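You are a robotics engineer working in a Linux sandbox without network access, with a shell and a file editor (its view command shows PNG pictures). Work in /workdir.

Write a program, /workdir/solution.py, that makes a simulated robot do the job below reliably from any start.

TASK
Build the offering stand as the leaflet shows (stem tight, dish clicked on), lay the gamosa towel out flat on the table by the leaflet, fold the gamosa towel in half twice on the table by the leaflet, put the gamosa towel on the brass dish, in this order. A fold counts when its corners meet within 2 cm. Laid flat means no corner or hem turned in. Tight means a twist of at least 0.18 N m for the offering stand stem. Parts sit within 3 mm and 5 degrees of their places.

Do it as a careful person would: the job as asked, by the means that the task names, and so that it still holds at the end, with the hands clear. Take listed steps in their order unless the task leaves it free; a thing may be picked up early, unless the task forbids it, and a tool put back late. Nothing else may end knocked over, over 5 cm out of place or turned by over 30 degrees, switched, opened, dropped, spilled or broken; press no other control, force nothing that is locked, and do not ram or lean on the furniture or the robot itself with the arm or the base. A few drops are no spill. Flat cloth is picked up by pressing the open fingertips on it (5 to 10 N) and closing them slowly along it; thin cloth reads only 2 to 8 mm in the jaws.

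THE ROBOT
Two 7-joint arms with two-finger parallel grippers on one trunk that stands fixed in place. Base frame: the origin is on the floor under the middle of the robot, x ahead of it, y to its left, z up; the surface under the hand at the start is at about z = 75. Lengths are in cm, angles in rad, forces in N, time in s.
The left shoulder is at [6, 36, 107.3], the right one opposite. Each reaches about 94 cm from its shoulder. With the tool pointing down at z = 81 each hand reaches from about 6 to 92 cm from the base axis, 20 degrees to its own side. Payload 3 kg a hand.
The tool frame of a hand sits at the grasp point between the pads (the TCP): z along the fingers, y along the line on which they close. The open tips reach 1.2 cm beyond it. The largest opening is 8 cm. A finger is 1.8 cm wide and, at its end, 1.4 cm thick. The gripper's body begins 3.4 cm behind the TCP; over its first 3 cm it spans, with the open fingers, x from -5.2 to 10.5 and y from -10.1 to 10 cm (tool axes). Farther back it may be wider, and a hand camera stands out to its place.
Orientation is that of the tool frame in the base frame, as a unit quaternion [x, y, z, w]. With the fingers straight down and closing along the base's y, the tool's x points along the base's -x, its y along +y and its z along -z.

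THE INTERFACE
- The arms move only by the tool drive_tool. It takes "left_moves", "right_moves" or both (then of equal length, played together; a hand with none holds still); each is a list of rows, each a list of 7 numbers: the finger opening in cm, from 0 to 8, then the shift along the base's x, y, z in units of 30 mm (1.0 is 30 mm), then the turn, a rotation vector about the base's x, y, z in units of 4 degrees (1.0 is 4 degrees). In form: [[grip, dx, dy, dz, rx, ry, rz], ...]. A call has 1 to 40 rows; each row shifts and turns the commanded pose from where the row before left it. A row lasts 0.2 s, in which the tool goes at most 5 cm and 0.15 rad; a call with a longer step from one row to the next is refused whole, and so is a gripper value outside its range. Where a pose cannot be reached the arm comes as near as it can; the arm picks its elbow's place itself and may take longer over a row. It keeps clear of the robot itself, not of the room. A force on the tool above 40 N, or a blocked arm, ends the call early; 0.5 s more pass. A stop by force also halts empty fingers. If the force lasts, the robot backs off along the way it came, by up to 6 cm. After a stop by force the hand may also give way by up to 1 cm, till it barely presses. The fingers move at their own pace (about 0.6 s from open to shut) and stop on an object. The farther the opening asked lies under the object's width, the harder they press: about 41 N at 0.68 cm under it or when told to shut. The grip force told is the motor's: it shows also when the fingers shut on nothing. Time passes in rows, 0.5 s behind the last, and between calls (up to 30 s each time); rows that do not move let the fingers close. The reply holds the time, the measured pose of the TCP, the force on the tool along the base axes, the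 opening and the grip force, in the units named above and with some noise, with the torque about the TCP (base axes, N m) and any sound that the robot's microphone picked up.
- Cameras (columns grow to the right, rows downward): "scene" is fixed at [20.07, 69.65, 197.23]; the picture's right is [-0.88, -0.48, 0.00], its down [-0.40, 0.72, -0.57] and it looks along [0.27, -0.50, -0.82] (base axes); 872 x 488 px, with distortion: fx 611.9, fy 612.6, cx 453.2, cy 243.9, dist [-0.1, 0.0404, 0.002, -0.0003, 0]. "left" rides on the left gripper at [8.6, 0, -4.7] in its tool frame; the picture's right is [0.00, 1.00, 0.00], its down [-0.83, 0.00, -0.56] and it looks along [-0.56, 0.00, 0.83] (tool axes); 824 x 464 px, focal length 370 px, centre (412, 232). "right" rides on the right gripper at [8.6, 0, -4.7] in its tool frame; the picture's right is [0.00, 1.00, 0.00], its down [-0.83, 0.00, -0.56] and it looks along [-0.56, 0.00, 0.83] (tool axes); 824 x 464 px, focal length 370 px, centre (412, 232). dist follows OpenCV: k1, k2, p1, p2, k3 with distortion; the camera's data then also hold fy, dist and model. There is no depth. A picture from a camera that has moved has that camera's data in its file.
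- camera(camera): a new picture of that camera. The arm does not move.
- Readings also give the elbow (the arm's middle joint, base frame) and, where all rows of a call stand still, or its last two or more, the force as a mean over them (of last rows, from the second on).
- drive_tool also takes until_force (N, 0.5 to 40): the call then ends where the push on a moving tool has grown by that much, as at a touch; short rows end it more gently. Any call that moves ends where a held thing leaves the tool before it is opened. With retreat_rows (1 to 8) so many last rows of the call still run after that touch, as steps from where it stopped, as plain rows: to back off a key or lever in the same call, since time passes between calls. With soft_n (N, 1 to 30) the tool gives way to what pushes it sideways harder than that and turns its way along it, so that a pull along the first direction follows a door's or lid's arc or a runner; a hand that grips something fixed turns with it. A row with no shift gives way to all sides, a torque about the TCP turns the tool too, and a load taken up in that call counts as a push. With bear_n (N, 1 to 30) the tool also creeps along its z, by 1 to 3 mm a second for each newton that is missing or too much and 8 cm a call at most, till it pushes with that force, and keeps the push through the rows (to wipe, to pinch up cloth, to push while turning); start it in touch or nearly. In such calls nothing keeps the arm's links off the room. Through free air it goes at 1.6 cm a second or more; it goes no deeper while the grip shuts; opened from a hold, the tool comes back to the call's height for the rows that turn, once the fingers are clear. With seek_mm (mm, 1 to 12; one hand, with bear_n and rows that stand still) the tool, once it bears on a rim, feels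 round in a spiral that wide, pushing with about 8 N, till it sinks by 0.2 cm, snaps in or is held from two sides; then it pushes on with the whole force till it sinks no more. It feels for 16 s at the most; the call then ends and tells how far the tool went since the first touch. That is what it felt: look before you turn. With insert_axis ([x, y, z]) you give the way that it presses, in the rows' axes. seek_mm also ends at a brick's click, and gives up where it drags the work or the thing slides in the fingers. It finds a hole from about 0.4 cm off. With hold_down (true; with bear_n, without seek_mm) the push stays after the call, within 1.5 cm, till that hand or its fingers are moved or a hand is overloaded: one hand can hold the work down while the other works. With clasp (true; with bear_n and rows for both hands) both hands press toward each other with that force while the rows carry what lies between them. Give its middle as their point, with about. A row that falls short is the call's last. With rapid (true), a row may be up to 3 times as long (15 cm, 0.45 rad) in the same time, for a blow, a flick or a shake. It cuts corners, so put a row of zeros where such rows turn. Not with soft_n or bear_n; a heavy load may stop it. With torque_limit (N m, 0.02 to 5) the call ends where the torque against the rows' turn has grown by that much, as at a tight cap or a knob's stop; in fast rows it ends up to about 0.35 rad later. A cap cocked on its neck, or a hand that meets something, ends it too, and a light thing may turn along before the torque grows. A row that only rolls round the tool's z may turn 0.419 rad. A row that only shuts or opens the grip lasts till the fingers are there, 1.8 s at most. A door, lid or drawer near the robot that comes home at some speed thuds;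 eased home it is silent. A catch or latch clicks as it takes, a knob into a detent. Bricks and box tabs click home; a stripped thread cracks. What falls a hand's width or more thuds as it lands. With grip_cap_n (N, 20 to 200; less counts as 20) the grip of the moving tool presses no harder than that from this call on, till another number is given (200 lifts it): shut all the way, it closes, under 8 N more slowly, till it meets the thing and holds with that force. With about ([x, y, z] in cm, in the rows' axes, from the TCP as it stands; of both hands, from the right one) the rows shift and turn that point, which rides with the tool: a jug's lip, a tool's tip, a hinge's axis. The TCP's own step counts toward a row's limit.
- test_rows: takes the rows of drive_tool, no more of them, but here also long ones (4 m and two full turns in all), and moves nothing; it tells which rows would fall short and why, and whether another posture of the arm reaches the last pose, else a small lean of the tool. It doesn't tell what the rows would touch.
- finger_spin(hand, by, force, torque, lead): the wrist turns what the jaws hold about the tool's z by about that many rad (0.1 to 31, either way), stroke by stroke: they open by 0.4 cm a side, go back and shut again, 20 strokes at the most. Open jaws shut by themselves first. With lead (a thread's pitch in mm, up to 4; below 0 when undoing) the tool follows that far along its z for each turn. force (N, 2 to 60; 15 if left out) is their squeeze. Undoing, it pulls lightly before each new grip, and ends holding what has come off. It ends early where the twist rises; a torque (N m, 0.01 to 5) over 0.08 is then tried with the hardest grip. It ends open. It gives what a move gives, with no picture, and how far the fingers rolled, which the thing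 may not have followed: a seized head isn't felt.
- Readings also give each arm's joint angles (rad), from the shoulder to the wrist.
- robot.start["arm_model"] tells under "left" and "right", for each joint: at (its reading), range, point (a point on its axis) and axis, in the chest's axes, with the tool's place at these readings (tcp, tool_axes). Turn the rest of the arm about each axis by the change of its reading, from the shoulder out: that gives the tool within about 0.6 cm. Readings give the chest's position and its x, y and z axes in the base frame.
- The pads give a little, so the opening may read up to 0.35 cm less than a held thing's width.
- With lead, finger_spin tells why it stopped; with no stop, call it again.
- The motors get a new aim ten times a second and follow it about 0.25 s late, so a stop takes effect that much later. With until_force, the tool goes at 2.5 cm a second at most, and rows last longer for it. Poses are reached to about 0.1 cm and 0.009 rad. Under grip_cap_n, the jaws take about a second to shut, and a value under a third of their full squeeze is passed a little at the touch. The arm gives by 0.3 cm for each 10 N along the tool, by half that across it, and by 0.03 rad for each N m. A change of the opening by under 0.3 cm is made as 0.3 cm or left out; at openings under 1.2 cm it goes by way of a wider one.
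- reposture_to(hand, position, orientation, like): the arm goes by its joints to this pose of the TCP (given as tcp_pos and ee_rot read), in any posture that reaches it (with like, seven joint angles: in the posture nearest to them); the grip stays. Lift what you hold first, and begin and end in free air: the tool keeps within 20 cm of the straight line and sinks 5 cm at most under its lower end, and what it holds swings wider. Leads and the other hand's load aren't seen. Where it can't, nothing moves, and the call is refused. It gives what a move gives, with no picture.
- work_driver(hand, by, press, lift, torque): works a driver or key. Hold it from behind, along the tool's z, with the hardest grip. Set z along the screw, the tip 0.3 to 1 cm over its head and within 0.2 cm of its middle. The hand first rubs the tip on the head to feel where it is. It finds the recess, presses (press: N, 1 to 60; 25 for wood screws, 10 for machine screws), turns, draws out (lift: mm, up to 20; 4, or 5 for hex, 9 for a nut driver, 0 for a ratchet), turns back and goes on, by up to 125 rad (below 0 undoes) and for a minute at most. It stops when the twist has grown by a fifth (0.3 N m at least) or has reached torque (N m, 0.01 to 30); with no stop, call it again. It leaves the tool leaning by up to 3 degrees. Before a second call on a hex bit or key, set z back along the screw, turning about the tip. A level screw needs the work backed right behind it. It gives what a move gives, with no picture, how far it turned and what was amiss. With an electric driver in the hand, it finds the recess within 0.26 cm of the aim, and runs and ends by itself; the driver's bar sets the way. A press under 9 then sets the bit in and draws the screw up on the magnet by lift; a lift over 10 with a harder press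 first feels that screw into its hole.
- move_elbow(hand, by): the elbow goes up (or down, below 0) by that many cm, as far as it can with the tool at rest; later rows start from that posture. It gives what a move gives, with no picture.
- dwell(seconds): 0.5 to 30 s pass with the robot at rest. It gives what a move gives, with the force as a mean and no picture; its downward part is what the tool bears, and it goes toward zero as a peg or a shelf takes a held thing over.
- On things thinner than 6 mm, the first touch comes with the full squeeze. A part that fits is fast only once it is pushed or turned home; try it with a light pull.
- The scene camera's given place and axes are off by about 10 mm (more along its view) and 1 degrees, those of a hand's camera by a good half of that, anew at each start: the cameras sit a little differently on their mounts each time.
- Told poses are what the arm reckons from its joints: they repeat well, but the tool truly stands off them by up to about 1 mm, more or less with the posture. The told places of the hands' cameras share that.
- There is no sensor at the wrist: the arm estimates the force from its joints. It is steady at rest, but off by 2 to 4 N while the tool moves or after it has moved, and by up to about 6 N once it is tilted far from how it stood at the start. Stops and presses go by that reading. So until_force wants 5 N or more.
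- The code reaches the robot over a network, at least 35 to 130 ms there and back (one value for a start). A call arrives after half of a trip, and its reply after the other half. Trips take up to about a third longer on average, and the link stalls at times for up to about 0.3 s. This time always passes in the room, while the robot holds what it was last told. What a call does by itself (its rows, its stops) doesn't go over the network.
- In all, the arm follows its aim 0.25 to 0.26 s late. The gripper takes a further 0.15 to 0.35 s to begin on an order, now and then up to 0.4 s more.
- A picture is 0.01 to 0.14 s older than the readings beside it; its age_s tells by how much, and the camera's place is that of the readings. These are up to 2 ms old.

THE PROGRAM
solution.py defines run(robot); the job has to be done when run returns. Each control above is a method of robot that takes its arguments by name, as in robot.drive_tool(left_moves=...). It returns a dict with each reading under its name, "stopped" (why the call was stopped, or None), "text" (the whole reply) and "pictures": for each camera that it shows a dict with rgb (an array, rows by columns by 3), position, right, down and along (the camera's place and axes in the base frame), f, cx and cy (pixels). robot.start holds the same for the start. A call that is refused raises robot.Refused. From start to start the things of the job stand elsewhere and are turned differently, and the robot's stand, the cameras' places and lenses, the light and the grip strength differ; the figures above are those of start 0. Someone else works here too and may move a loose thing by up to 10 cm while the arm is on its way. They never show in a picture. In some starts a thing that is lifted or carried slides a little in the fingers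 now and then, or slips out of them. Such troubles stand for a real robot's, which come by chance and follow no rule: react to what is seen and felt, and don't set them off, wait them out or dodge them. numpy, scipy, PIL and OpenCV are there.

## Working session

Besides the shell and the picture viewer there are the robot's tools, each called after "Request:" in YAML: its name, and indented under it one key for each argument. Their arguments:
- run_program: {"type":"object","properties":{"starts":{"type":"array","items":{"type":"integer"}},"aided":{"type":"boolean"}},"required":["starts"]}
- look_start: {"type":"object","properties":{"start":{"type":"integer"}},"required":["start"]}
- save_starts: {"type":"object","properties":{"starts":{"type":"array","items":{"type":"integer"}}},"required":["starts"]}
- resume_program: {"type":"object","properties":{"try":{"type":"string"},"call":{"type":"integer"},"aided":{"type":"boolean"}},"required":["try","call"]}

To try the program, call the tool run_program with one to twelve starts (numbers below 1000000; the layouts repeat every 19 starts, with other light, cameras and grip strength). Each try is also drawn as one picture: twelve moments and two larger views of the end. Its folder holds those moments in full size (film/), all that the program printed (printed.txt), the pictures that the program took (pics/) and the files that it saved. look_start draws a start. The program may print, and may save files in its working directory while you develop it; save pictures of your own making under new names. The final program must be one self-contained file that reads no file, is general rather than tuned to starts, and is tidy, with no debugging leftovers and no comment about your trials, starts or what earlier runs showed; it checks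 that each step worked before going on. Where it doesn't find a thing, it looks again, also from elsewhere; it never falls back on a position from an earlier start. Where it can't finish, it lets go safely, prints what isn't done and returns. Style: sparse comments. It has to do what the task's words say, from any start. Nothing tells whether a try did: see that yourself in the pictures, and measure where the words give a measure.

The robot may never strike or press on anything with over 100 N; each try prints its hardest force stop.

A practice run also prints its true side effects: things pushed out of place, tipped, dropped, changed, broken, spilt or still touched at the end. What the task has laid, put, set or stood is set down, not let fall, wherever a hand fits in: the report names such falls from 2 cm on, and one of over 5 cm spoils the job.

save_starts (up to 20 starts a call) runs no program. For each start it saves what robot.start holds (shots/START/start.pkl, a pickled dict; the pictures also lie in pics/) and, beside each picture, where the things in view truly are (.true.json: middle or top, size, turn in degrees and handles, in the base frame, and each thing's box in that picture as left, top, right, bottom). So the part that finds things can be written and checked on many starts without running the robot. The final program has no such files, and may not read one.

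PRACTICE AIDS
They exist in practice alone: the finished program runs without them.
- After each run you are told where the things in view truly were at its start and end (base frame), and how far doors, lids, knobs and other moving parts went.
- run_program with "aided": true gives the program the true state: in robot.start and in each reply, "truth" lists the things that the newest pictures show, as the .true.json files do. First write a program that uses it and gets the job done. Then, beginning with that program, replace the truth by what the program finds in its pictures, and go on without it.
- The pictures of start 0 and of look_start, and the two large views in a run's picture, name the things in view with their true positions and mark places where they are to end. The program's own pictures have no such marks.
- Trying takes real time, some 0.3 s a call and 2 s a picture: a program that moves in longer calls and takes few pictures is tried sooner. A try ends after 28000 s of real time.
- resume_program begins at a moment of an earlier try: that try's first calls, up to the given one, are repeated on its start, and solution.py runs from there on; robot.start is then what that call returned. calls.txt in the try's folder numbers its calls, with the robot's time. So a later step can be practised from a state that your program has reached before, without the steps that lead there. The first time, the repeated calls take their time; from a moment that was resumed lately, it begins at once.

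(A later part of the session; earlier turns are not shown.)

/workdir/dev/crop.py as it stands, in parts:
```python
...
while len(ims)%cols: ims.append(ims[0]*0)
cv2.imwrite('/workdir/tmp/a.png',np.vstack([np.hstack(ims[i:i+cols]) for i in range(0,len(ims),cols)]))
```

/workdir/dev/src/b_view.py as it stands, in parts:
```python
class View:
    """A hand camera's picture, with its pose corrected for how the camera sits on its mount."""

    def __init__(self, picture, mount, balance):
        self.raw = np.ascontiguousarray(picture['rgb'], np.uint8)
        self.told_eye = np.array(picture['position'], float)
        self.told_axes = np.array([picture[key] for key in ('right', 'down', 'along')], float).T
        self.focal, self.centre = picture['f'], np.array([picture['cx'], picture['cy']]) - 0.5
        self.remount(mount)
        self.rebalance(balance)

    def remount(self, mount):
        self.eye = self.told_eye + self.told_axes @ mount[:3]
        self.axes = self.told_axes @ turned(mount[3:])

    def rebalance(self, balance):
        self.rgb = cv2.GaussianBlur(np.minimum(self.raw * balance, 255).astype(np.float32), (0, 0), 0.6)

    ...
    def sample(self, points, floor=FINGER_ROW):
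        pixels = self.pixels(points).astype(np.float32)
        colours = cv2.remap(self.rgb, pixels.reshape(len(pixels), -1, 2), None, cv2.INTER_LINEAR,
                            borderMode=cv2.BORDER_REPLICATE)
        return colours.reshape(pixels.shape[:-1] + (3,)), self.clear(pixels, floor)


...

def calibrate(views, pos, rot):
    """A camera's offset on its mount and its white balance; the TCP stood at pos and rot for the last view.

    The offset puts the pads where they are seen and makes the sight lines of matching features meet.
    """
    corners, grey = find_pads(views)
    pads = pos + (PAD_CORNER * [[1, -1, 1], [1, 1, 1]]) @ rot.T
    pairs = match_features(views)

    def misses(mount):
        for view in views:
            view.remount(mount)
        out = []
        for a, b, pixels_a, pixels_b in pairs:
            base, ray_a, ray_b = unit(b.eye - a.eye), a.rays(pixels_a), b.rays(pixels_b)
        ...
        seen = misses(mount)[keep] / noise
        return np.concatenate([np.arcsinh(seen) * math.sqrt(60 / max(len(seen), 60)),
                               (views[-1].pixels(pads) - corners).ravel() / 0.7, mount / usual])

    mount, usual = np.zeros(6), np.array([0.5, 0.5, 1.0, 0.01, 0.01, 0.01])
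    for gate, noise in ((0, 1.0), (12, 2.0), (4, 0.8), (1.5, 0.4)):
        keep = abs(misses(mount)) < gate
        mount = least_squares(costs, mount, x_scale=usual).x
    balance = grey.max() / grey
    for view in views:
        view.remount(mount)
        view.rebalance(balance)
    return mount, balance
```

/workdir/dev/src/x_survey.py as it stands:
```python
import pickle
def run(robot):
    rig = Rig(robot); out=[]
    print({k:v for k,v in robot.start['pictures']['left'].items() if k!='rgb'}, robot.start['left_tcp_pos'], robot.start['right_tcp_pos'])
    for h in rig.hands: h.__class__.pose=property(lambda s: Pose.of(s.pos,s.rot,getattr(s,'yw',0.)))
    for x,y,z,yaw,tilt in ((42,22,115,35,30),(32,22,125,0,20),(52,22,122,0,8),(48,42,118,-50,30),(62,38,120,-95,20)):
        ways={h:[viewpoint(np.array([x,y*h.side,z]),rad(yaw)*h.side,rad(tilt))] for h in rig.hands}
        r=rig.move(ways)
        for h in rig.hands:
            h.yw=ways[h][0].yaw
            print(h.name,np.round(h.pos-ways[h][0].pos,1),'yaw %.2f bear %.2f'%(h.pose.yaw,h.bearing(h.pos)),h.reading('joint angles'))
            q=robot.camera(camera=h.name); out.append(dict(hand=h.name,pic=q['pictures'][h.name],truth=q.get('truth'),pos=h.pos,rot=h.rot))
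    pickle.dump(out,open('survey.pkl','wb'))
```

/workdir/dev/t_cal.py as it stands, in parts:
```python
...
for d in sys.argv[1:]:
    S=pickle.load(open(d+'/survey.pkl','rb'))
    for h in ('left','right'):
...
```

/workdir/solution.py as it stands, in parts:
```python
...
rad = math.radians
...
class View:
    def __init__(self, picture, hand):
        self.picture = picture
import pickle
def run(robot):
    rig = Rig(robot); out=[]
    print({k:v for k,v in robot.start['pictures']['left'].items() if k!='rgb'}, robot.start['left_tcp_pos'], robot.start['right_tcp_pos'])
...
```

```bash
cd /workdir/dev
cat > src/a_motion.py <<'EOF'
"""Builds the offering stand, lays the gamosa flat, folds it twice and puts it on the dish.

After a first survey everything is reckoned in the table's frame: the origin lies under the middle
of its near edge, x points to the leaflet, y to the left. Lengths are in cm.
"""
import itertools
import math
from math import radians as rad

import cv2
import numpy as np
from scipy.optimize import least_squares, minimize
from scipy.spatial.transform import Rotation

TABLE = 75.0
HALF_WIDTH = 42.0
LEAFLET = 37.8
TIP = 1.23
CAMERA_AT = np.array([8.6, 0.0, -4.7])
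CAMERA_LEAN = rad(34.2)
PAD_CORNER = np.array([0.9, 4.92, 0.92])
FINGER_ROW = 320
UP = np.array([0.0, 0.0, 1.0])
DOWN = np.diag([-1.0, 1.0, -1.0])


class Trouble(Exception):
    """A step did not work out and may be tried again."""


class Stuck(Exception):
    """The job cannot go on."""


def norm(v):
    return float(np.linalg.norm(v))


def unit(v):
    return np.asarray(v, float) / max(norm(v), 1e-9)


def at(xy, z):
    xy = np.asarray(xy, float)[..., :2]
    return np.concatenate([xy, np.full_like(xy[..., :1], z)], -1)


def heading(angle):
    return np.stack([np.cos(angle), np.sin(angle)], -1)


def around(count):
    return heading(np.arange(count) * math.tau / count)


def angle_of(v):
    return math.atan2(v[1], v[0])


def left_of(v):
    return np.array([-v[1], v[0]])


def wrap(angle, near=0.0):
    return near + (angle - near + math.pi) % math.tau - math.pi


def turned(vector):
    return Rotation.from_rotvec(vector).as_matrix()


def grid(low, high, step):
    return np.stack(np.meshgrid(*(np.arange(a, b + step / 2, step) for a, b in zip(low, high)), indexing='ij'), -1)


def ramp(value, low, high):
    return np.clip((value - low) / (high - low), 0, 1)


class Pose:
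    """A TCP place, a yaw (from the camera toward the fingers) and a lean (the level vector, in rad, that the fingers point to)."""

    def __init__(self, pos, yaw, lean=(0.0, 0.0)):
        self.pos, self.yaw, self.lean = np.array(pos, float), float(yaw), np.array(lean, float)

    @classmethod
    def of(cls, pos, rot, near):
        lean = unit(rot[:2, 2]) * math.acos(np.clip(-rot[2, 2], -1, 1))
        rest = cls(pos, 0, lean).rot.T @ rot
        return cls(pos, wrap(-math.atan2(rest[1, 0], rest[0, 0]), near), lean)

    @property
    def rot(self):
        return turned([self.lean[1], -self.lean[0], 0]) @ turned(UP * self.yaw) @ DOWN

    def to(self, pos):
        return Pose(pos, self.yaw, self.lean)

    def moved(self, shift):
        return self.to(self.pos + shift)

    def level(self, z):
        return self.to(at(self.pos, z))

    def toward(self, other, part):
        return Pose(*(a + (b - a) * part for a, b in
                      ((self.pos, other.pos), (self.yaw, other.yaw), (self.lean, other.lean))))


def viewpoint(eye, yaw, tilt):
    """The pose that puts the hand camera at eye, looking tilt away from straight down toward yaw."""
    pose = Pose(eye, yaw, heading(yaw) * (tilt - CAMERA_LEAN))
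    return pose.moved(-pose.rot @ CAMERA_AT)


class Hand:
    def __init__(self, rig, name):
        self.rig, self.name = rig, name
        self.side = 1 if name == 'left' else -1
        self.grip, self.yaw = 8.0, 0.0
        self.mount, self.balance = np.zeros(6), np.ones(3)

    def reading(self, key):
        return self.rig.state[f'{self.name}_{key}']

    @property
    def pos(self):
        return self.rig.local(self.reading('tcp_pos'))

    @property
    def rot(self):
        return self.rig.axes.T @ Rotation.from_quat(self.reading('ee_rot')).as_matrix()

    @property
    def pose(self):
        return Pose.of(self.pos, self.rot, self.yaw)

    @property
    def gap(self):
        return self.reading('finger_gap')

    @property
    def force(self):
        return self.rig.axes.T @ self.rig.state.get(f'{self.name}_mean force', self.reading('force'))

    @property
    def shoulder(self):
        return self.rig.local([6.0, 36.0 * self.side, 107.3])

    def bearing(self, pos):
        return angle_of(pos[:2] - self.shoulder[:2])

    def easy_yaw(self, pos):
        """The yaw at which the wrist is in the middle of its range."""
        return self.bearing(pos) - self.side * rad(45)

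    def stretch(self, pose):
        """How far the wrist is from the shoulder; the arm spans about 72."""
        axis = pose.rot[:, 2]
        offset = pose.pos - 20.7 * axis - self.shoulder
        return math.hypot(offset @ axis, norm(np.cross(offset, axis)) - 8.8)

    def reaching(self, pose, limit=68.0):
        """The pose, leant away from the shoulder as far as the reach needs."""
        out = heading(self.bearing(pose.pos))
        for extra in np.radians(np.arange(0, 70, 2)):
            leant = Pose(pose.pos, pose.yaw, pose.lean + out * extra)
            if self.stretch(leant) < limit:
                break
        return leant

    def move(self, *way, **options):
        return self.rig.move({self: way}, **options)

    def can(self, *way):
        return self.rig.can({self: way})

    def way_to(self, pose, height):
        now = self.pose
        return now.level(max(now.pos[2], height)), pose.level(max(pose.pos[2], height)), pose

    def settle(self, pose):
        for _ in range(3):
            self.move(pose, step=2)
            if norm(self.pos - pose.pos) < 0.06:
                break

    def touch(self, shift, force=5, step=0.4):
        """Moves until something is felt; tells whether it was."""
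        return bool(self.move(self.pose.moved(shift), step=step, until_force=force)['stopped'])

    def stay(self, rows=1, **options):
        return self.rig.drive({self: [[self.grip] + [0.0] * 6] * rows}, **options)

    def open(self, grip):
        self.grip = grip
        return self.stay()

    def look(self):
        picture = self.rig.call('camera', camera=self.name)['pictures'][self.name]
        return View(picture, self)


class Rig:
    def __init__(self, robot):
        self.robot, self.state = robot, robot.start
        self.origin, self.axes = np.zeros(3), np.eye(3)
        self.left, self.right = self.hands = Hand(self, 'left'), Hand(self, 'right')

    def local(self, point):
        return (np.asarray(point, float) - self.origin) @ self.axes

    def adopt_frame(self, origin, yaw):
        self.origin, self.axes = at(origin, 0), turned(UP * yaw)
        for hand in self.hands:
            hand.yaw -= yaw

    def call(self, control, **arguments):
        try:
            reply = getattr(self.robot, control)(**arguments)
        except self.robot.Refused as refusal:
            raise Trouble(f'{control} was refused: {refusal}')
        if 'left_tcp_pos' in reply:
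            self.state = reply
        return reply

    def row(self, grip, a, b):
        spin = Rotation.from_matrix(b.rot @ a.rot.T).as_rotvec(degrees=True)
        return [float(v) for v in (grip, *self.axes @ (b.pos - a.pos) / 3, *self.axes @ spin / 4)]

    def paths(self, ways, step, turn):
        paths = {hand: [hand.pose] for hand in ways}
        for goals in zip(*ways.values()):
            legs = [(path, path[-1], goal) for path, goal in zip(paths.values(), goals)]
            count = max(math.ceil(max(norm(b.pos - a.pos) / step, (abs(b.yaw - a.yaw) + norm(b.lean - a.lean)) / turn) - 0.01)
                        for _, a, b in legs)
            for path, a, b in legs:
                path += [a.toward(b, (i + 1) / count) for i in range(count)]
        return {hand: path if len(path) > 1 else path * 2 for hand, path in paths.items()}

    def rows(self, paths):
        return {hand: [self.row(hand.grip, a, b) for a, b in zip(path, path[1:])] for hand, path in paths.items()}

    def can(self, ways):
        rows = self.rows(self.paths(ways, 25, 0.7))
        return 'fall short' not in self.call('test_rows', **{f'{hand.name}_moves': rows[hand] for hand in rows})['text']

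    def drive(self, rows, **options):
        reply = self.call('drive_tool', **{f'{hand.name}_moves': rows[hand] for hand in rows}, **options)
        stop = reply['stopped'] or ''
        if 'left the tool' in stop:
            raise Trouble('it slipped out of the fingers')
        if 'passed its limit' in stop or 'blocked' in stop:
            raise Trouble('the arm met something')
        if 'out of reach' in reply['text']:
            raise Trouble('a pose was out of reach')
        return reply

    def move(self, ways, step=4.0, turn=0.14, **options):
        paths = self.paths(ways, step, turn)
        for first in range(0, len(next(iter(paths.values()))) - 1, 40):
            part = {hand: path[first:first + 41] for hand, path in paths.items()}
            for hand, path in part.items():
                hand.yaw = (min(pose.yaw for pose in path) + max(pose.yaw for pose in path)) / 2
            reply = self.drive(self.rows(part), **options)
            if reply['stopped']:
                break
        return reply
EOF
python3 - <<'EOF'
p='/workdir/dev/src/b_view.py'; s=open(p).read()
s=s.replace('''    def __init__(self, picture, mount, balance):
        self.raw = np.ascontiguousarray(picture['rgb'], np.uint8)
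        self.told_eye = np.array(picture['position'], float)
        self.told_axes = np.array([picture[key] for key in ('right', 'down', 'along')], float).T
''','''    def __init__(self, picture, hand):
        self.raw = np.ascontiguousarray(picture['rgb'], np.uint8)
        self.told_eye = hand.rig.local(picture['position'])
        self.told_axes = hand.rig.axes.T @ np.array([picture[key] for key in ('right', 'down', 'along')], float).T
''').replace("self.remount(mount)\n        self.rebalance(balance)","self.remount(hand.mount)\n        self.rebalance(hand.balance)")
s=s.replace('''def calibrate(views, pos, rot):
    """A camera's offset on its mount and its white balance; the TCP stood at pos and rot for the last view.

    The offset puts the pads where they are seen and makes the sight lines of matching features meet.
    """''','''def calibrate(hand, views):
    """Finds the camera's white balance and its offset on its mount, with the hand still at the last view.

    The offset puts the pads where they are seen and makes the sight lines of matching features meet.
    """''').replace("pads = pos + (PAD_CORNER * [[1, -1, 1], [1, 1, 1]]) @ rot.T","pads = hand.pos + (PAD_CORNER * [[1, -1, 1], [1, 1, 1]]) @ hand.rot.T")
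s=s.replace('''    balance = grey.max() / grey
    for view in views:
        view.remount(mount)
        view.rebalance(balance)
    return mount, balance
''','''    hand.mount, hand.balance = mount, grey.max() / grey
    for view in views:
        view.remount(hand.mount)
        view.rebalance(hand.balance)


def chroma(colours):
    """Log ratios of green to red and of blue to green, and the log brightness."""
    logs = np.log(colours + 6)
    return logs[..., 1] - logs[..., 0], logs[..., 2] - logs[..., 1], logs[..., 0]


def find_table(views):
    """The middle of the table's near edge and the table's yaw, from where its wood ends in all views."""
    step = 0.5
    points = grid((-20, -100), (140, 100), step)
    slopes, counts = np.zeros(points.shape, np.float32), np.full(points.shape[:2], 1.5, np.float32)
    for view in views:
        colours, clear = view.sample(at(points, TABLE))
        green, _, light = chroma(colours)
        wood = cv2.GaussianBlur(0.7 * light - 4 * green, (0, 0), 1)
        clear = cv2.erode(clear.astype(np.uint8), np.ones((5, 5)))
        slopes += np.tanh(np.stack(np.gradient(wood), -1) / 0.1) * clear[..., None]
        counts += clear
    slopes /= counts[..., None]

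    def best_at(yaw):
        axes = np.array([heading(yaw), left_of(heading(yaw))])
        places = grid((-10, -110), (130, 110), step) @ axes
        index = ((places - points[0, 0]) / step)[..., ::-1].astype(np.float32)
        ahead, aside = np.moveaxis(cv2.remap(slopes, index, None, cv2.INTER_LINEAR) @ axes.T, -1, 0)
        half, deep = round(HALF_WIDTH / step), round(LEAFLET / step)
        sides = np.roll(cv2.blur(aside, (1, deep)), -deep // 2, 0)
        score = (cv2.blur(ahead, (2 * half, 1)) + 0.5 * (np.roll(sides, half, 1) - np.roll(sides, -half, 1))
                 - 0.3 * np.roll(cv2.blur(ahead, (half, 1)), -deep, 0))
        best = np.unravel_index(score.argmax(), score.shape)
        return float(score[best]), yaw, places[best]

    _, yaw, _ = max(best_at(yaw) for yaw in np.radians(np.arange(-75, 76, 1.5)))
    score, yaw, origin = max(best_at(yaw + extra) for extra in np.radians(np.arange(-1, 1.1, 0.25)))
    return origin, yaw, score
''')
open(p,'w').write(s)
EOF
cat > offl.py <<'EOF'
import pickle,sys,time,glob,json,os
SRC='/workdir/dev/src/'
exec(''.join(open(f).read() for f in sorted(glob.glob(SRC+'[a-p]_*.py'))))
np.set_printoptions(precision=2,suppress=True,linewidth=200)
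class Fake:
    start={}
def fake_rig(): return Rig(Fake())
def put(rig,h,pos,rot): rig.state={**rig.state,h+'_tcp_pos':pos,h+'_ee_rot':Rotation.from_matrix(rot).as_quat()}
def mont(ims,cols,out='/workdir/tmp/a.png'):
    H=max(i.shape[0] for i in ims); W=max(i.shape[1] for i in ims); L=[]
    for i in ims:
        b=np.zeros((H+2,W+2,3),np.uint8); b[:i.shape[0],:i.shape[1]]=i if i.ndim==3 else i[...,None]; L.append(b)
    while len(L)%cols: L.append(L[0]*0)
    cv2.imwrite(out,np.vstack([np.hstack(L[i:i+cols]) for i in range(0,len(L),cols)])[...,::-1])
EOF
cat > t_tab.py <<'EOF'
exec(open('offl.py').read())
for d in sys.argv[1:]:
    S=pickle.load(open(d+'/survey.pkl','rb')); rig=fake_rig(); A=[]
    for h in rig.hands:
        Sh=[s for s in S if s['hand']==h.name][:5]; put(rig,h.name,Sh[-1]['pos'],Sh[-1]['rot'])
        V=[View(s['pic'],h) for s in Sh]; calibrate(h,V); A+=V
    t=time.time(); o,yaw,sc=find_table(A)
    T={t['name']:t for s in S for t in s['truth']}['table by the leaflet']
    print(d[-10:],o+22*heading(yaw),np.degrees(yaw),sc,T['top'],T['yaw'],'%.1fs'%(time.time()-t))
EOF
python3 t_tab.py ../runs/047*
```

```text
047_start0 [74.  0.] 0.0 1.3417073987183956 [74.5, 0.0, 75.0] -90.0 0.5s
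47_start11 [ 66.56 -10.03] -44.5 1.5625223971418454 [66.8, -10.3, 75.0] -135.0 0.4s
47_start13 [59.5  9.5] 0.0 1.365014844342575 [59.5, 10.0, 75.0] -90.0 0.4s
047_start9 [49.5 -4.5] 0.0 1.4490000891198116 [49.5, -5.0, 75.0] -90.0 0.5s
```

```bash
cd /workdir/dev; df -h /workdir | tail -1; cat > build.sh <<'EOF'
#!/bin/bash
# build.sh [dev files...] : solution.py = src/[a-p]_*.py + dev files
cd /workdir/dev; cat src/[a-p]_*.py > ../solution.py; for f in "$@"; do echo >> ../solution.py; cat $f >> ../solution.py; done; python3 -m py_compile ../solution.py && wc -l ../solution.py
EOF
chmod +x build.sh; git mv 2>/dev/null; mv src/x_survey.py x_survey_old.py
cat > src/c_survey.py <<'EOF'


def survey(rig):
    """Looks round with both hands, calibrates their cameras and takes the table's frame."""
    views = {hand: [] for hand in rig.hands}
    for x, y, z, yaw, tilt in ((42, 22, 116, 35, 30), (32, 22, 125, 0, 20), (52, 22, 122, 0, 8),
                               (48, 42, 118, -50, 30), (62, 38, 120, -95, 20)):
        rig.move({hand: [viewpoint(np.array([x, y * hand.side, z]), rad(yaw) * hand.side, rad(tilt))] for hand in rig.hands})
        for hand in rig.hands:
            views[hand].append(hand.look())
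    for hand in rig.hands:
        calibrate(hand, views[hand])
    views = views[rig.left] + views[rig.right]
    origin, yaw, score = find_table(views)
    if score < 0.6:
        raise Trouble('the table was not found')
    rig.adopt_frame(origin, yaw)
    for view in views:
        view.eye, view.axes = rig.local(view.eye), rig.axes.T @ view.axes
    return views


def overhead(hand, place, height, yaw=None, tilt=rad(10)):
    """Brings the camera straight over a place, at a yaw near the given one, and takes a picture."""
    easy = hand.easy_yaw(place)
    wanted = hand.pose.yaw if yaw is None else yaw
    poses = [viewpoint(at(place, TABLE + height), option, tilt) for option in easy + np.radians(np.arange(-135, 136, 15))]
    poses.sort(key=lambda pose: abs(pose.yaw - wanted) + max(hand.stretch(pose) - 66, 34 - hand.stretch(pose), 0))
    for pose in poses[:8]:
        way = hand.way_to(hand.reaching(pose), pose.pos[2])
        if hand.can(*way):
            hand.move(*way)
            return hand.look()
    raise Trouble('no viewpoint is in reach')
EOF
cat > x_hook.py <<'EOF'
import pickle as _pk, time as _tm
np.set_printoptions(precision=2, suppress=True, linewidth=200)
LOG = []; TRUTH = {}; _look = Hand.look; _call = Rig.call; CALLS = [0]
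def _c(self, control, **kw):
    CALLS[0] += 1
    r = _call(self, control, **kw)
    if r.get('truth'):
        for t in r['truth']:
            if 'centre' in t or t['name'] not in TRUTH: TRUTH[t['name']] = t
    return r
Rig.call = _c
def true(rig, name, key='centre'):
    return rig.local([t for n, t in TRUTH.items() if n.endswith(name)][0][key])
def _l(self):
    v = _look(self); rig = self.rig
    import inspect
    tr = {n: {k: (rig.local(x) if k in ('centre', 'own_corners') else x) for k, x in t.items()} for n, t in TRUTH.items()}
    LOG.append(dict(call=CALLS[0], hand=self.name, png=cv2.imencode('.png', v.raw)[1], view=v, pos=self.pos, rot=self.rot, grip=self.grip, truth=tr,
                    by=[f.function for f in inspect.stack()[1:4]], frame=(rig.origin, rig.axes)))
    return v
Hand.look = _l
def dump(rig):
    out = []
    for e in LOG:
        v = e['view']; h = getattr(rig, e['hand'])
        out.append(dict(e, view={k: x for k, x in v.__dict__.items() if k not in ('raw', 'rgb')}, balance=h.balance, mount=h.mount))
    _pk.dump(out, open('log.pkl', 'wb'))
EOF
cat > x_collect.py <<'EOF'
def run(robot):
    rig = Rig(robot); survey(rig); R = rig.right
    print('frame', rig.origin, np.degrees(angle_of(rig.axes[:, 0])), TRUTH['table by the leaflet']['top'])
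    try:
        for name, height, h in (('foot', 30, R), ('stem', 26, R), ('collar', 26, R), ('ring', 26, R), ('dish', 40, R)):
            overhead(h, true(rig, name), height); LOG[-1]['tag'] = name
            print(name[:2], round(math.degrees(h.pose.yaw)), round(h.stretch(h.pose)), end=' | ')
        overhead(R, [15, -30], 36)
        overhead(rig.left, true(rig, 'towel'), 30); LOG[-1]['tag'] = 'towel'
        overhead(rig.left, true(rig, 'towel') + [-6, -10, 0], 26); LOG[-1]['tag'] = 'towel'
    except Trouble as t: print('TROUBLE', t)
    dump(rig)
EOF
./build.sh x_hook.py x_collect.py
```

```text
/dev/vda        252G  2.2G   79G   3% /
500 ../solution.py
```

Request:
run_program:
  starts: [100,101,102,103,104,105,106,108,110,114]
  aided: true

```text
start 100: the program ran to its end; ended at 32 s after 39 calls; force stops 0; side effects: none; picture: runs/048_start100/film.png
truly, at the start (base frame, cm): offering stand foot middle [61.0, -39.9, 80.3], turned -91.0 degrees; petal ring middle [43.5, -27.0, 75.6], turned 20.0 degrees; silver collar middle [43.2, -37.3, 76.0], turned -3.0 degrees; offering stand stem middle [45.6, -47.0, 77.5], turned -105.0 degrees; brass dish middle [59.0, -14.0, 76.7], turned -90.0 degrees; gamosa towel middle [52.5, 16.8, 76.9], its own corners [[46.2, 20.7, 76.1], [46.1, 7.8, 78.3], [55.0, 2.1, 76.1], [58.4, 21.9, 75.1]], 28% lying open; table by the leaflet top [59.5, -10.0, 75.0], turned -90.0 degrees; brass dish top [59.0, -14.0, 76.5], turned -90.0 degrees
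truly, at the end (base frame, cm): offering stand foot middle [61.0, -39.9, 80.3], turned -91.0 degrees; petal ring middle [43.5, -27.0, 75.6], turned 20.0 degrees; silver collar middle [43.2, -37.3, 76.0], turned -3.0 degrees; offering stand stem middle [45.6, -47.0, 77.5], turned -105.0 degrees; brass dish middle [59.0, -14.0, 76.7], turned -90.0 degrees; gamosa towel middle [52.5, 16.8, 76.9], its own corners [[46.2, 20.7, 76.1], [46.1, 7.8, 78.3], [55.0, 2.1, 76.1], [58.4, 21.9, 75.1]], 28% lying open; table by the leaflet top [59.5, -10.0, 75.0], turned -90.0 degrees; brass dish top [59.0, -14.0, 76.5], turned -90.0 degrees; offering stand leaflet middle [85.0, -10.0, 88.3], turned -90.0 degrees
frame [37.5 -9.5  0. ] 0.0 [59.5, -10.0, 75.0]
fo 101 45 | st 74 35 | co 73 35 | ri 74 40 | di 68 64 |

start 101: the program ran to its end; ended at 34 s after 39 calls; force stops 0; side effects: none; picture: runs/048_start101/film.png
truly, at the start (base frame, cm): offering stand foot middle [72.9, -34.6, 80.3], turned -85.0 degrees; petal ring middle [57.3, -24.8, 75.6], turned -6.0 degrees; silver collar middle [53.4, -32.9, 76.0], turned 0.0 degrees; offering stand stem middle [55.9, -42.3, 77.4], turned -160.0 degrees; brass dish middle [69.0, -9.0, 76.7], turned -90.0 degrees; gamosa towel middle [62.5, 21.8, 76.9], its own corners [[56.2, 25.7, 76.1], [56.1, 12.8, 78.3], [65.0, 7.1, 76.1], [68.4, 26.9, 75.1]], 28% lying open; table by the leaflet top [69.5, -5.0, 75.0], turned -90.0 degrees; brass dish top [69.0, -9.0, 76.5], turned -90.0 degrees; offering stand leaflet middle [95.0, -5.0, 88.3], turned -90.0 degrees
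truly, at the end (base frame, cm): offering stand foot middle [72.9, -34.6, 80.3], turned -85.0 degrees; petal ring middle [57.3, -24.8, 75.6], turned -6.0 degrees; silver collar middle [53.4, -32.9, 76.0], turned 0.0 degrees; offering stand stem middle [55.9, -42.3, 77.4], turned -160.0 degrees; brass dish middle [69.0, -9.0, 76.7], turned -90.0 degrees; gamosa towel middle [62.5, 21.8, 76.9], its own corners [[56.2, 25.7, 76.1], [56.1, 12.8, 78.3], [65.0, 7.1, 76.1], [68.4, 26.9, 75.1]], 28% lying open; table by the leaflet top [69.5, -5.0, 75.0], turned -90.0 degrees; brass dish top [69.0, -9.0, 76.5], turned -90.0 degrees; offering stand leaflet middle [95.0, -5.0, 88.3], turned -90.0 degrees
frame [47.5 -5.   0. ] 0.0 [69.5, -5.0, 75.0]
fo 91 60 | st 98 40 | co 94 41 | ri 87 50 | di 113 64 |

start 102: the program ran to its end; ended at 30 s after 39 calls; force stops 0; side effects: none; picture: runs/048_start102/film.png
truly, at the start (base frame, cm): offering stand foot middle [54.1, -35.2, 80.3], turned -89.0 degrees; petal ring middle [42.5, -23.0, 75.6], turned 6.0 degrees; silver collar middle [40.3, -33.6, 76.0], turned 2.0 degrees; offering stand stem middle [36.5, -42.3, 77.4], turned -161.0 degrees; brass dish middle [54.0, -9.0, 76.7], turned -90.0 degrees; gamosa towel middle [47.5, 21.8, 76.9], its own corners [[41.2, 25.7, 76.1], [41.1, 12.8, 78.3], [50.0, 7.1, 76.1], [53.4, 26.9, 75.1]], 28% lying open; table by the leaflet top [54.5, -5.0, 75.0], turned -90.0 degrees; brass dish top [54.0, -9.0, 76.5], turned -90.0 degrees; offering stand leaflet middle [80.0, -5.0, 88.3], turned -90.0 degrees
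truly, at the end (base frame, cm): offering stand foot middle [54.1, -35.2, 80.3], turned -89.0 degrees; petal ring middle [42.5, -23.0, 75.6], turned 6.0 degrees; silver collar middle [40.3, -33.6, 76.0], turned 2.0 degrees; offering stand stem middle [36.5, -42.3, 77.4], turned -161.0 degrees; brass dish middle [54.0, -9.0, 76.7], turned -90.0 degrees; gamosa towel middle [47.5, 21.8, 76.9], its own corners [[41.2, 25.7, 76.1], [41.1, 12.8, 78.3], [50.0, 7.1, 76.1], [53.4, 26.9, 75.1]], 28% lying open; table by the leaflet top [54.5, -5.0, 75.0], turned -90.0 degrees; brass dish top [54.0, -9.0, 76.5], turned -90.0 degrees; offering stand leaflet middle [80.0, -5.0, 88.3], turned -90.0 degrees
frame [32.5 -5.   0. ] 0.0 [54.5, -5.0, 75.0]
fo 91 43 | st 33 35 | co 34 40 | ri 35 45 | di 30 65 |

start 103: the program ran to its end; ended at 28 s after 39 calls; force stops 0; side effects: none; picture: runs/048_start103/film.png
truly, at the start (base frame, cm): offering stand foot middle [53.9, -29.9, 80.3], turned -87.0 degrees; petal ring middle [39.5, -19.8, 75.6], turned 3.0 degrees; silver collar middle [40.3, -27.1, 76.0], turned -9.0 degrees; offering stand stem middle [39.0, -37.1, 77.4], turned -150.0 degrees; brass dish middle [54.0, -4.0, 76.7], turned -90.0 degrees; gamosa towel middle [47.5, 26.8, 76.9], its own corners [[41.2, 30.7, 76.1], [41.1, 17.8, 78.3], [50.0, 12.1, 76.1], [53.4, 31.9, 75.1]], 28% lying open; table by the leaflet top [54.5, 0.0, 75.0], turned -90.0 degrees; brass dish top [54.0, -4.0, 76.5], turned -90.0 degrees; offering stand leaflet middle [80.0, 0.0, 88.3], turned -90.0 degrees
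truly, at the end (base frame, cm): offering stand foot middle [53.9, -29.9, 80.3], turned -87.0 degrees; petal ring middle [39.5, -19.8, 75.6], turned 3.0 degrees; silver collar middle [40.3, -27.1, 76.0], turned -9.0 degrees; offering stand stem middle [39.0, -37.1, 77.4], turned -150.0 degrees; brass dish middle [54.0, -4.0, 76.7], turned -90.0 degrees; gamosa towel middle [47.5, 26.8, 76.9], its own corners [[41.2, 30.7, 76.1], [41.1, 17.8, 78.3], [50.0, 12.1, 76.1], [53.4, 31.9, 75.1]], 28% lying open; table by the leaflet top [54.5, 0.0, 75.0], turned -90.0 degrees; brass dish top [54.0, -4.0, 76.5], turned -90.0 degrees; offering stand leaflet middle [80.0, 0.0, 88.3], turned -90.0 degrees
frame [32.5  0.5  0. ] 0.0 [54.5, 0.0, 75.0]
fo 97 43 | st 58 34 | co 60 39 | ri 56 43 | di 64 66 |

start 104: the program ran to its end; ended at 32 s after 39 calls; force stops 0; side effects: none; picture: runs/048_start104/film.png
truly, at the start (base frame, cm): offering stand foot middle [50.0, -35.5, 80.3], turned -90.0 degrees; petal ring middle [35.0, -22.3, 75.6], turned 8.0 degrees; silver collar middle [35.6, -31.8, 76.0], turned -3.0 degrees; offering stand stem middle [31.3, -43.0, 77.4], turned -171.0 degrees; brass dish middle [49.0, -9.0, 76.7], turned -90.0 degrees; gamosa towel middle [42.5, 21.8, 76.9], its own corners [[36.3, 25.7, 76.1], [36.1, 12.8, 78.3], [45.0, 7.0, 76.1], [48.4, 26.8, 75.1]], 28% lying open; table by the leaflet top [49.5, -5.0, 75.0], turned -90.0 degrees; brass dish top [49.0, -9.0, 76.5], turned -90.0 degrees; offering stand leaflet middle [75.0, -5.0, 88.3], turned -90.0 degrees
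truly, at the end (base frame, cm): offering stand foot middle [50.0, -35.5, 80.3], turned -90.0 degrees; petal ring middle [35.0, -22.3, 75.6], turned 8.0 degrees; silver collar middle [35.6, -31.8, 76.0], turned -3.0 degrees; offering stand stem middle [31.3, -43.0, 77.4], turned -171.0 degrees; brass dish middle [49.0, -9.0, 76.7], turned -90.0 degrees; gamosa towel middle [42.5, 21.8, 76.9], its own corners [[36.3, 25.7, 76.1], [36.1, 12.8, 78.3], [45.0, 7.0, 76.1], [48.4, 26.8, 75.1]], 28% lying open; table by the leaflet top [49.5, -5.0, 75.0], turned -90.0 degrees; brass dish top [49.0, -9.0, 76.5], turned -90.0 degrees; offering stand leaflet middle [75.0, -5.0, 88.3], turned -90.0 degrees
frame [27.5 -5.   0. ] 0.0 [49.5, -5.0, 75.0]
fo 90 39 | st -16 34 | co -22 36 | ri -20 36 | di -13 58 |

start 105: the program ran to its end; ended at 29 s after 39 calls; force stops 0; side effects: none; picture: runs/048_start105/film.png
truly, at the start (base frame, cm): offering stand foot middle [55.0, -30.5, 80.3], turned -90.0 degrees; petal ring middle [38.2, -19.7, 75.6], turned -3.0 degrees; silver collar middle [41.6, -27.2, 76.0], turned 8.0 degrees; offering stand stem middle [36.5, -37.0, 77.4], turned -166.0 degrees; brass dish middle [54.0, -4.0, 76.7], turned -90.0 degrees; gamosa towel middle [47.5, 26.8, 76.9], its own corners [[41.2, 30.7, 76.1], [41.1, 17.8, 78.3], [50.0, 12.1, 76.1], [53.4, 31.9, 75.1]], 28% lying open; table by the leaflet top [54.5, 0.0, 75.0], turned -90.0 degrees; brass dish top [54.0, -4.0, 76.5], turned -90.0 degrees; offering stand leaflet middle [80.0, 0.0, 88.3], turned -90.0 degrees
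truly, at the end (base frame, cm): offering stand foot middle [55.0, -30.5, 80.3], turned -90.0 degrees; petal ring middle [38.2, -19.7, 75.6], turned -3.0 degrees; silver collar middle [41.6, -27.2, 76.0], turned 8.0 degrees; offering stand stem middle [36.5, -37.0, 77.4], turned -166.0 degrees; brass dish middle [54.0, -4.0, 76.7], turned -90.0 degrees; gamosa towel middle [47.5, 26.8, 76.9], its own corners [[41.2, 30.7, 76.1], [41.1, 17.8, 78.3], [50.0, 12.1, 76.1], [53.4, 31.9, 75.1]], 28% lying open; table by the leaflet top [54.5, 0.0, 75.0], turned -90.0 degrees; brass dish top [54.0, -4.0, 76.5], turned -90.0 degrees; offering stand leaflet middle [80.0, 0.0, 88.3], turned -90.0 degrees
frame [33.  0.  0.] 0.0 [54.5, 0.0, 75.0]
fo 97 44 | st 43 35 | co 44 42 | ri 42 43 | di 64 66 |

start 106: the program ran to its end; ended at 33 s after 39 calls; force stops 0; side effects: none; picture: runs/048_start106/film.png
truly, at the start (base frame, cm): offering stand foot middle [48.1, -34.0, 80.3], turned -132.0 degrees; petal ring middle [44.9, -13.0, 75.6], turned -67.0 degrees; silver collar middle [35.5, -19.0, 76.0], turned -58.0 degrees; offering stand stem middle [29.0, -25.5, 77.4], turned 154.0 degrees; brass dish middle [63.6, -12.7, 76.7], turned -135.0 degrees; gamosa towel middle [80.8, 13.6, 76.9], its own corners [[79.2, 20.8, 76.1], [70.0, 11.8, 78.3], [72.1, 1.5, 76.1], [88.5, 13.0, 75.1]], 28% lying open; table by the leaflet top [66.8, -10.3, 75.0], turned -135.0 degrees; brass dish top [63.6, -12.7, 76.5], turned -135.0 degrees; offering stand leaflet middle [84.8, -28.3, 88.3], turned -135.0 degrees
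truly, at the end (base frame, cm): offering stand foot middle [48.1, -34.0, 80.3], turned -132.0 degrees; petal ring middle [44.9, -13.0, 75.6], turned -67.0 degrees; silver collar middle [35.5, -19.0, 76.0], turned -58.0 degrees; offering stand stem middle [29.0, -25.5, 77.4], turned 154.0 degrees; brass dish middle [63.6, -12.7, 76.7], turned -135.0 degrees; gamosa towel middle [80.8, 13.6, 76.9], its own corners [[79.2, 20.8, 76.1], [70.0, 11.8, 78.3], [72.1, 1.5, 76.1], [88.5, 13.0, 75.1]], 28% lying open; table by the leaflet top [66.8, -10.3, 75.0], turned -135.0 degrees; brass dish top [63.6, -12.7, 76.5], turned -135.0 degrees; offering stand leaflet middle [84.8, -28.3, 88.3], turned -135.0 degrees
frame [50.51  5.74  0.  ] -44.5 [66.8, -10.3, 75.0]
fo 137 37 | st 69 33 | co 75 41 | ri 75 52 | di 127 65 |

start 108: the program ran to its end; ended at 32 s after 41 calls; force stops 0; side effects: none; picture: runs/048_start108/film.png
truly, at the start (base frame, cm): offering stand foot middle [61.3, -19.3, 80.3], turned -89.0 degrees; petal ring middle [42.3, -7.1, 75.6], turned 2.0 degrees; silver collar middle [42.7, -18.5, 76.0], turned -10.0 degrees; offering stand stem middle [43.9, -27.8, 77.4], turned -175.0 degrees; brass dish middle [59.0, 6.0, 76.7], turned -90.0 degrees; gamosa towel middle [52.5, 36.8, 76.9], its own corners [[46.3, 40.7, 76.1], [46.1, 27.8, 78.3], [55.0, 22.0, 76.1], [58.4, 41.8, 75.1]], 28% lying open; table by the leaflet top [59.5, 10.0, 75.0], turned -90.0 degrees; brass dish top [59.0, 6.0, 76.5], turned -90.0 degrees; offering stand leaflet middle [85.0, 10.0, 88.3], turned -90.0 degrees
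truly, at the end (base frame, cm): offering stand foot middle [61.3, -19.3, 80.3], turned -89.0 degrees; petal ring middle [42.3, -7.1, 75.6], turned 2.0 degrees; silver collar middle [42.7, -18.5, 76.0], turned -10.0 degrees; offering stand stem middle [43.9, -27.8, 77.4], turned -175.0 degrees; brass dish middle [59.0, 6.0, 76.7], turned -90.0 degrees; gamosa towel middle [52.5, 36.8, 76.9], its own corners [[46.3, 40.7, 76.1], [46.1, 27.8, 78.3], [55.0, 22.0, 76.1], [58.4, 41.8, 75.1]], 28% lying open; table by the leaflet top [59.5, 10.0, 75.0], turned -90.0 degrees; brass dish top [59.0, 6.0, 76.5], turned -90.0 degrees; offering stand leaflet middle [85.0, 10.0, 88.3], turned -90.0 degrees
frame [37.5  9.5  0. ] 0.0 [59.5, 10.0, 75.0]
fo 92 55 | st 87 37 | co 86 42 | ri 83 50 | di 159 56 |

start 110: the program ran to its end; ended at 31 s after 39 calls; force stops 0; side effects: none; picture: runs/048_start110/film.png
truly, at the start (base frame, cm): offering stand foot middle [50.0, -35.5, 80.3], turned -90.0 degrees; petal ring middle [35.2, -23.1, 75.6], turned 12.0 degrees; silver collar middle [33.9, -32.6, 76.0], turned -20.0 degrees; offering stand stem middle [34.8, -41.8, 77.4], turned -164.0 degrees; brass dish middle [49.0, -9.0, 76.7], turned -90.0 degrees; gamosa towel middle [42.5, 21.8, 76.9], its own corners [[36.3, 25.7, 76.1], [36.1, 12.8, 78.3], [45.0, 7.0, 76.1], [48.4, 26.8, 75.1]], 28% lying open; table by the leaflet top [49.5, -5.0, 75.0], turned -90.0 degrees; brass dish top [49.0, -9.0, 76.5], turned -90.0 degrees; offering stand leaflet middle [75.0, -5.0, 88.3], turned -90.0 degrees; jar lid middle [90.0, -5.0, 86.1], turned 102.0 degrees
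truly, at the end (base frame, cm): offering stand foot middle [50.0, -35.5, 80.3], turned -90.0 degrees; petal ring middle [35.2, -23.1, 75.6], turned 12.0 degrees; silver collar middle [33.9, -32.6, 76.0], turned -20.0 degrees; offering stand stem middle [34.8, -41.8, 77.4], turned -164.0 degrees; brass dish middle [49.0, -9.0, 76.7], turned -90.0 degrees; gamosa towel middle [42.5, 21.8, 76.9], its own corners [[36.3, 25.7, 76.1], [36.1, 12.8, 78.3], [45.0, 7.0, 76.1], [48.4, 26.8, 75.1]], 28% lying open; table by the leaflet top [49.5, -5.0, 75.0], turned -90.0 degrees; brass dish top [49.0, -9.0, 76.5], turned -90.0 degrees; offering stand leaflet middle [75.0, -5.0, 88.3], turned -90.0 degrees
frame [27.5 -5.   0. ] 0.0 [49.5, -5.0, 75.0]
fo 91 39 | st 18 35 | co 22 35 | ri 24 39 | di 17 61 |

start 114: the program ran to its end; ended at 35 s after 39 calls; force stops 0; side effects: none; picture: runs/048_start114/film.png
truly, at the start (base frame, cm): offering stand foot middle [77.1, -29.2, 80.3], turned -91.0 degrees; petal ring middle [59.9, -17.0, 75.6], turned -21.0 degrees; silver collar middle [61.4, -27.8, 76.0], turned -9.0 degrees; offering stand stem middle [60.2, -37.5, 77.4], turned -160.0 degrees; brass dish middle [74.0, -4.0, 76.7], turned -90.0 degrees; gamosa towel middle [67.5, 26.8, 76.9], its own corners [[61.2, 30.7, 76.1], [61.1, 17.8, 78.3], [70.0, 12.1, 76.1], [73.4, 31.9, 75.1]], 28% lying open; table by the leaflet top [74.5, 0.0, 75.0], turned -90.0 degrees; brass dish top [74.0, -4.0, 76.5], turned -90.0 degrees
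truly, at the end (base frame, cm): offering stand foot middle [77.1, -29.2, 80.3], turned -91.0 degrees; petal ring middle [59.9, -17.0, 75.6], turned -21.0 degrees; silver collar middle [61.4, -27.8, 76.0], turned -9.0 degrees; offering stand stem middle [60.2, -37.5, 77.4], turned -160.0 degrees; brass dish middle [74.0, -4.0, 76.7], turned -90.0 degrees; gamosa towel middle [67.5, 26.8, 76.9], its own corners [[61.2, 30.7, 76.1], [61.1, 17.8, 78.3], [70.0, 12.1, 76.1], [73.4, 31.9, 75.1]], 28% lying open; table by the leaflet top [74.5, 0.0, 75.0], turned -90.0 degrees; brass dish top [74.0, -4.0, 76.5], turned -90.0 degrees; offering stand leaflet middle [100.0, 0.0, 88.3], turned -90.0 degrees
frame [52.  0.  0.] 0.0 [74.5, 0.0, 75.0]
fo 95 65 | st 89 48 | co 83 53 | ri 79 57 | di 145 63 |
```

```bash
cd /workdir/dev; cat >> offl.py <<'EOF'
def load(d):
    L=pickle.load(open(d+'/log.pkl','rb'))
    for e in L:
        v=View.__new__(View); v.__dict__.update(e['view']); v.raw=cv2.imdecode(e['png'],1); v.rebalance(e['balance']); e['view']=v
    return L
def tru(e,name,key='centre'): return np.array([t for n,t in e['truth'].items() if n.endswith(name)][0][key])
def u8(a): return np.clip(a,0,255).astype(np.uint8)
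EOF
cat > t_cls.py <<'EOF'
exec(open('offl.py').read())
ims=[]
for d in sorted(glob.glob('../runs/048*')):
    L=load(d); row=[]
    for e in L:
        if e.get('tag')=='collar':
            v=e['view']; c,ok=v.sample(at(grid((-2,-44),(34,-8),.14),76),464); g,b,l=chroma(c)
            c2,ok2=v.sample(at(grid((1,-40),(36,-22),.5),75)); g2,b2,l2=chroma(c2[ok2])
            print(d[-3:],e['balance'],'table',np.median(g2),np.median(b2))
            ims+=[u8(c),u8(np.dstack([(g+.4)*500]*3)),u8(np.dstack([(b+1.2)*180]*3))]
        if e.get('tag')=='towel' and not row:
            row=1; v=e['view']; c,ok=v.sample(at(grid((-2,8),(34,44),.14),76),464); g,b,l=chroma(c)
            ims+=[u8(c),u8(np.dstack([(g+.4)*500]*3)),u8(np.dstack([(b+.4)*500]*3))]
mont([cv2.resize(i,None,fx=.62,fy=.62,interpolation=cv2.INTER_AREA) for i in ims],12)
EOF
python3 t_cls.py
```

```text
100 [1.   1.04 1.17] table -0.26598597 -0.21567345
101 [1.   1.06 1.09] table -0.25440788 -0.16865158
102 [1.   1.05 1.12] table -0.30157828 -0.23803926
103 [1.   1.08 1.21] table -0.29870653 -0.2519927
104 [1.   1.   1.01] table -0.28003144 -0.20077443
105 [1.   1.13 1.24] table -0.30019093 -0.25054216
106 [1.   1.09 1.18] table -0.2756145 -0.2213006
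108 [1.   1.07 1.14] table -0.26766777 -0.23405886
110 [1.   1.04 1.22] table -0.2796892 -0.21957588
114 [1.   1.08 1.15] table -0.2871232 -0.2236228
```

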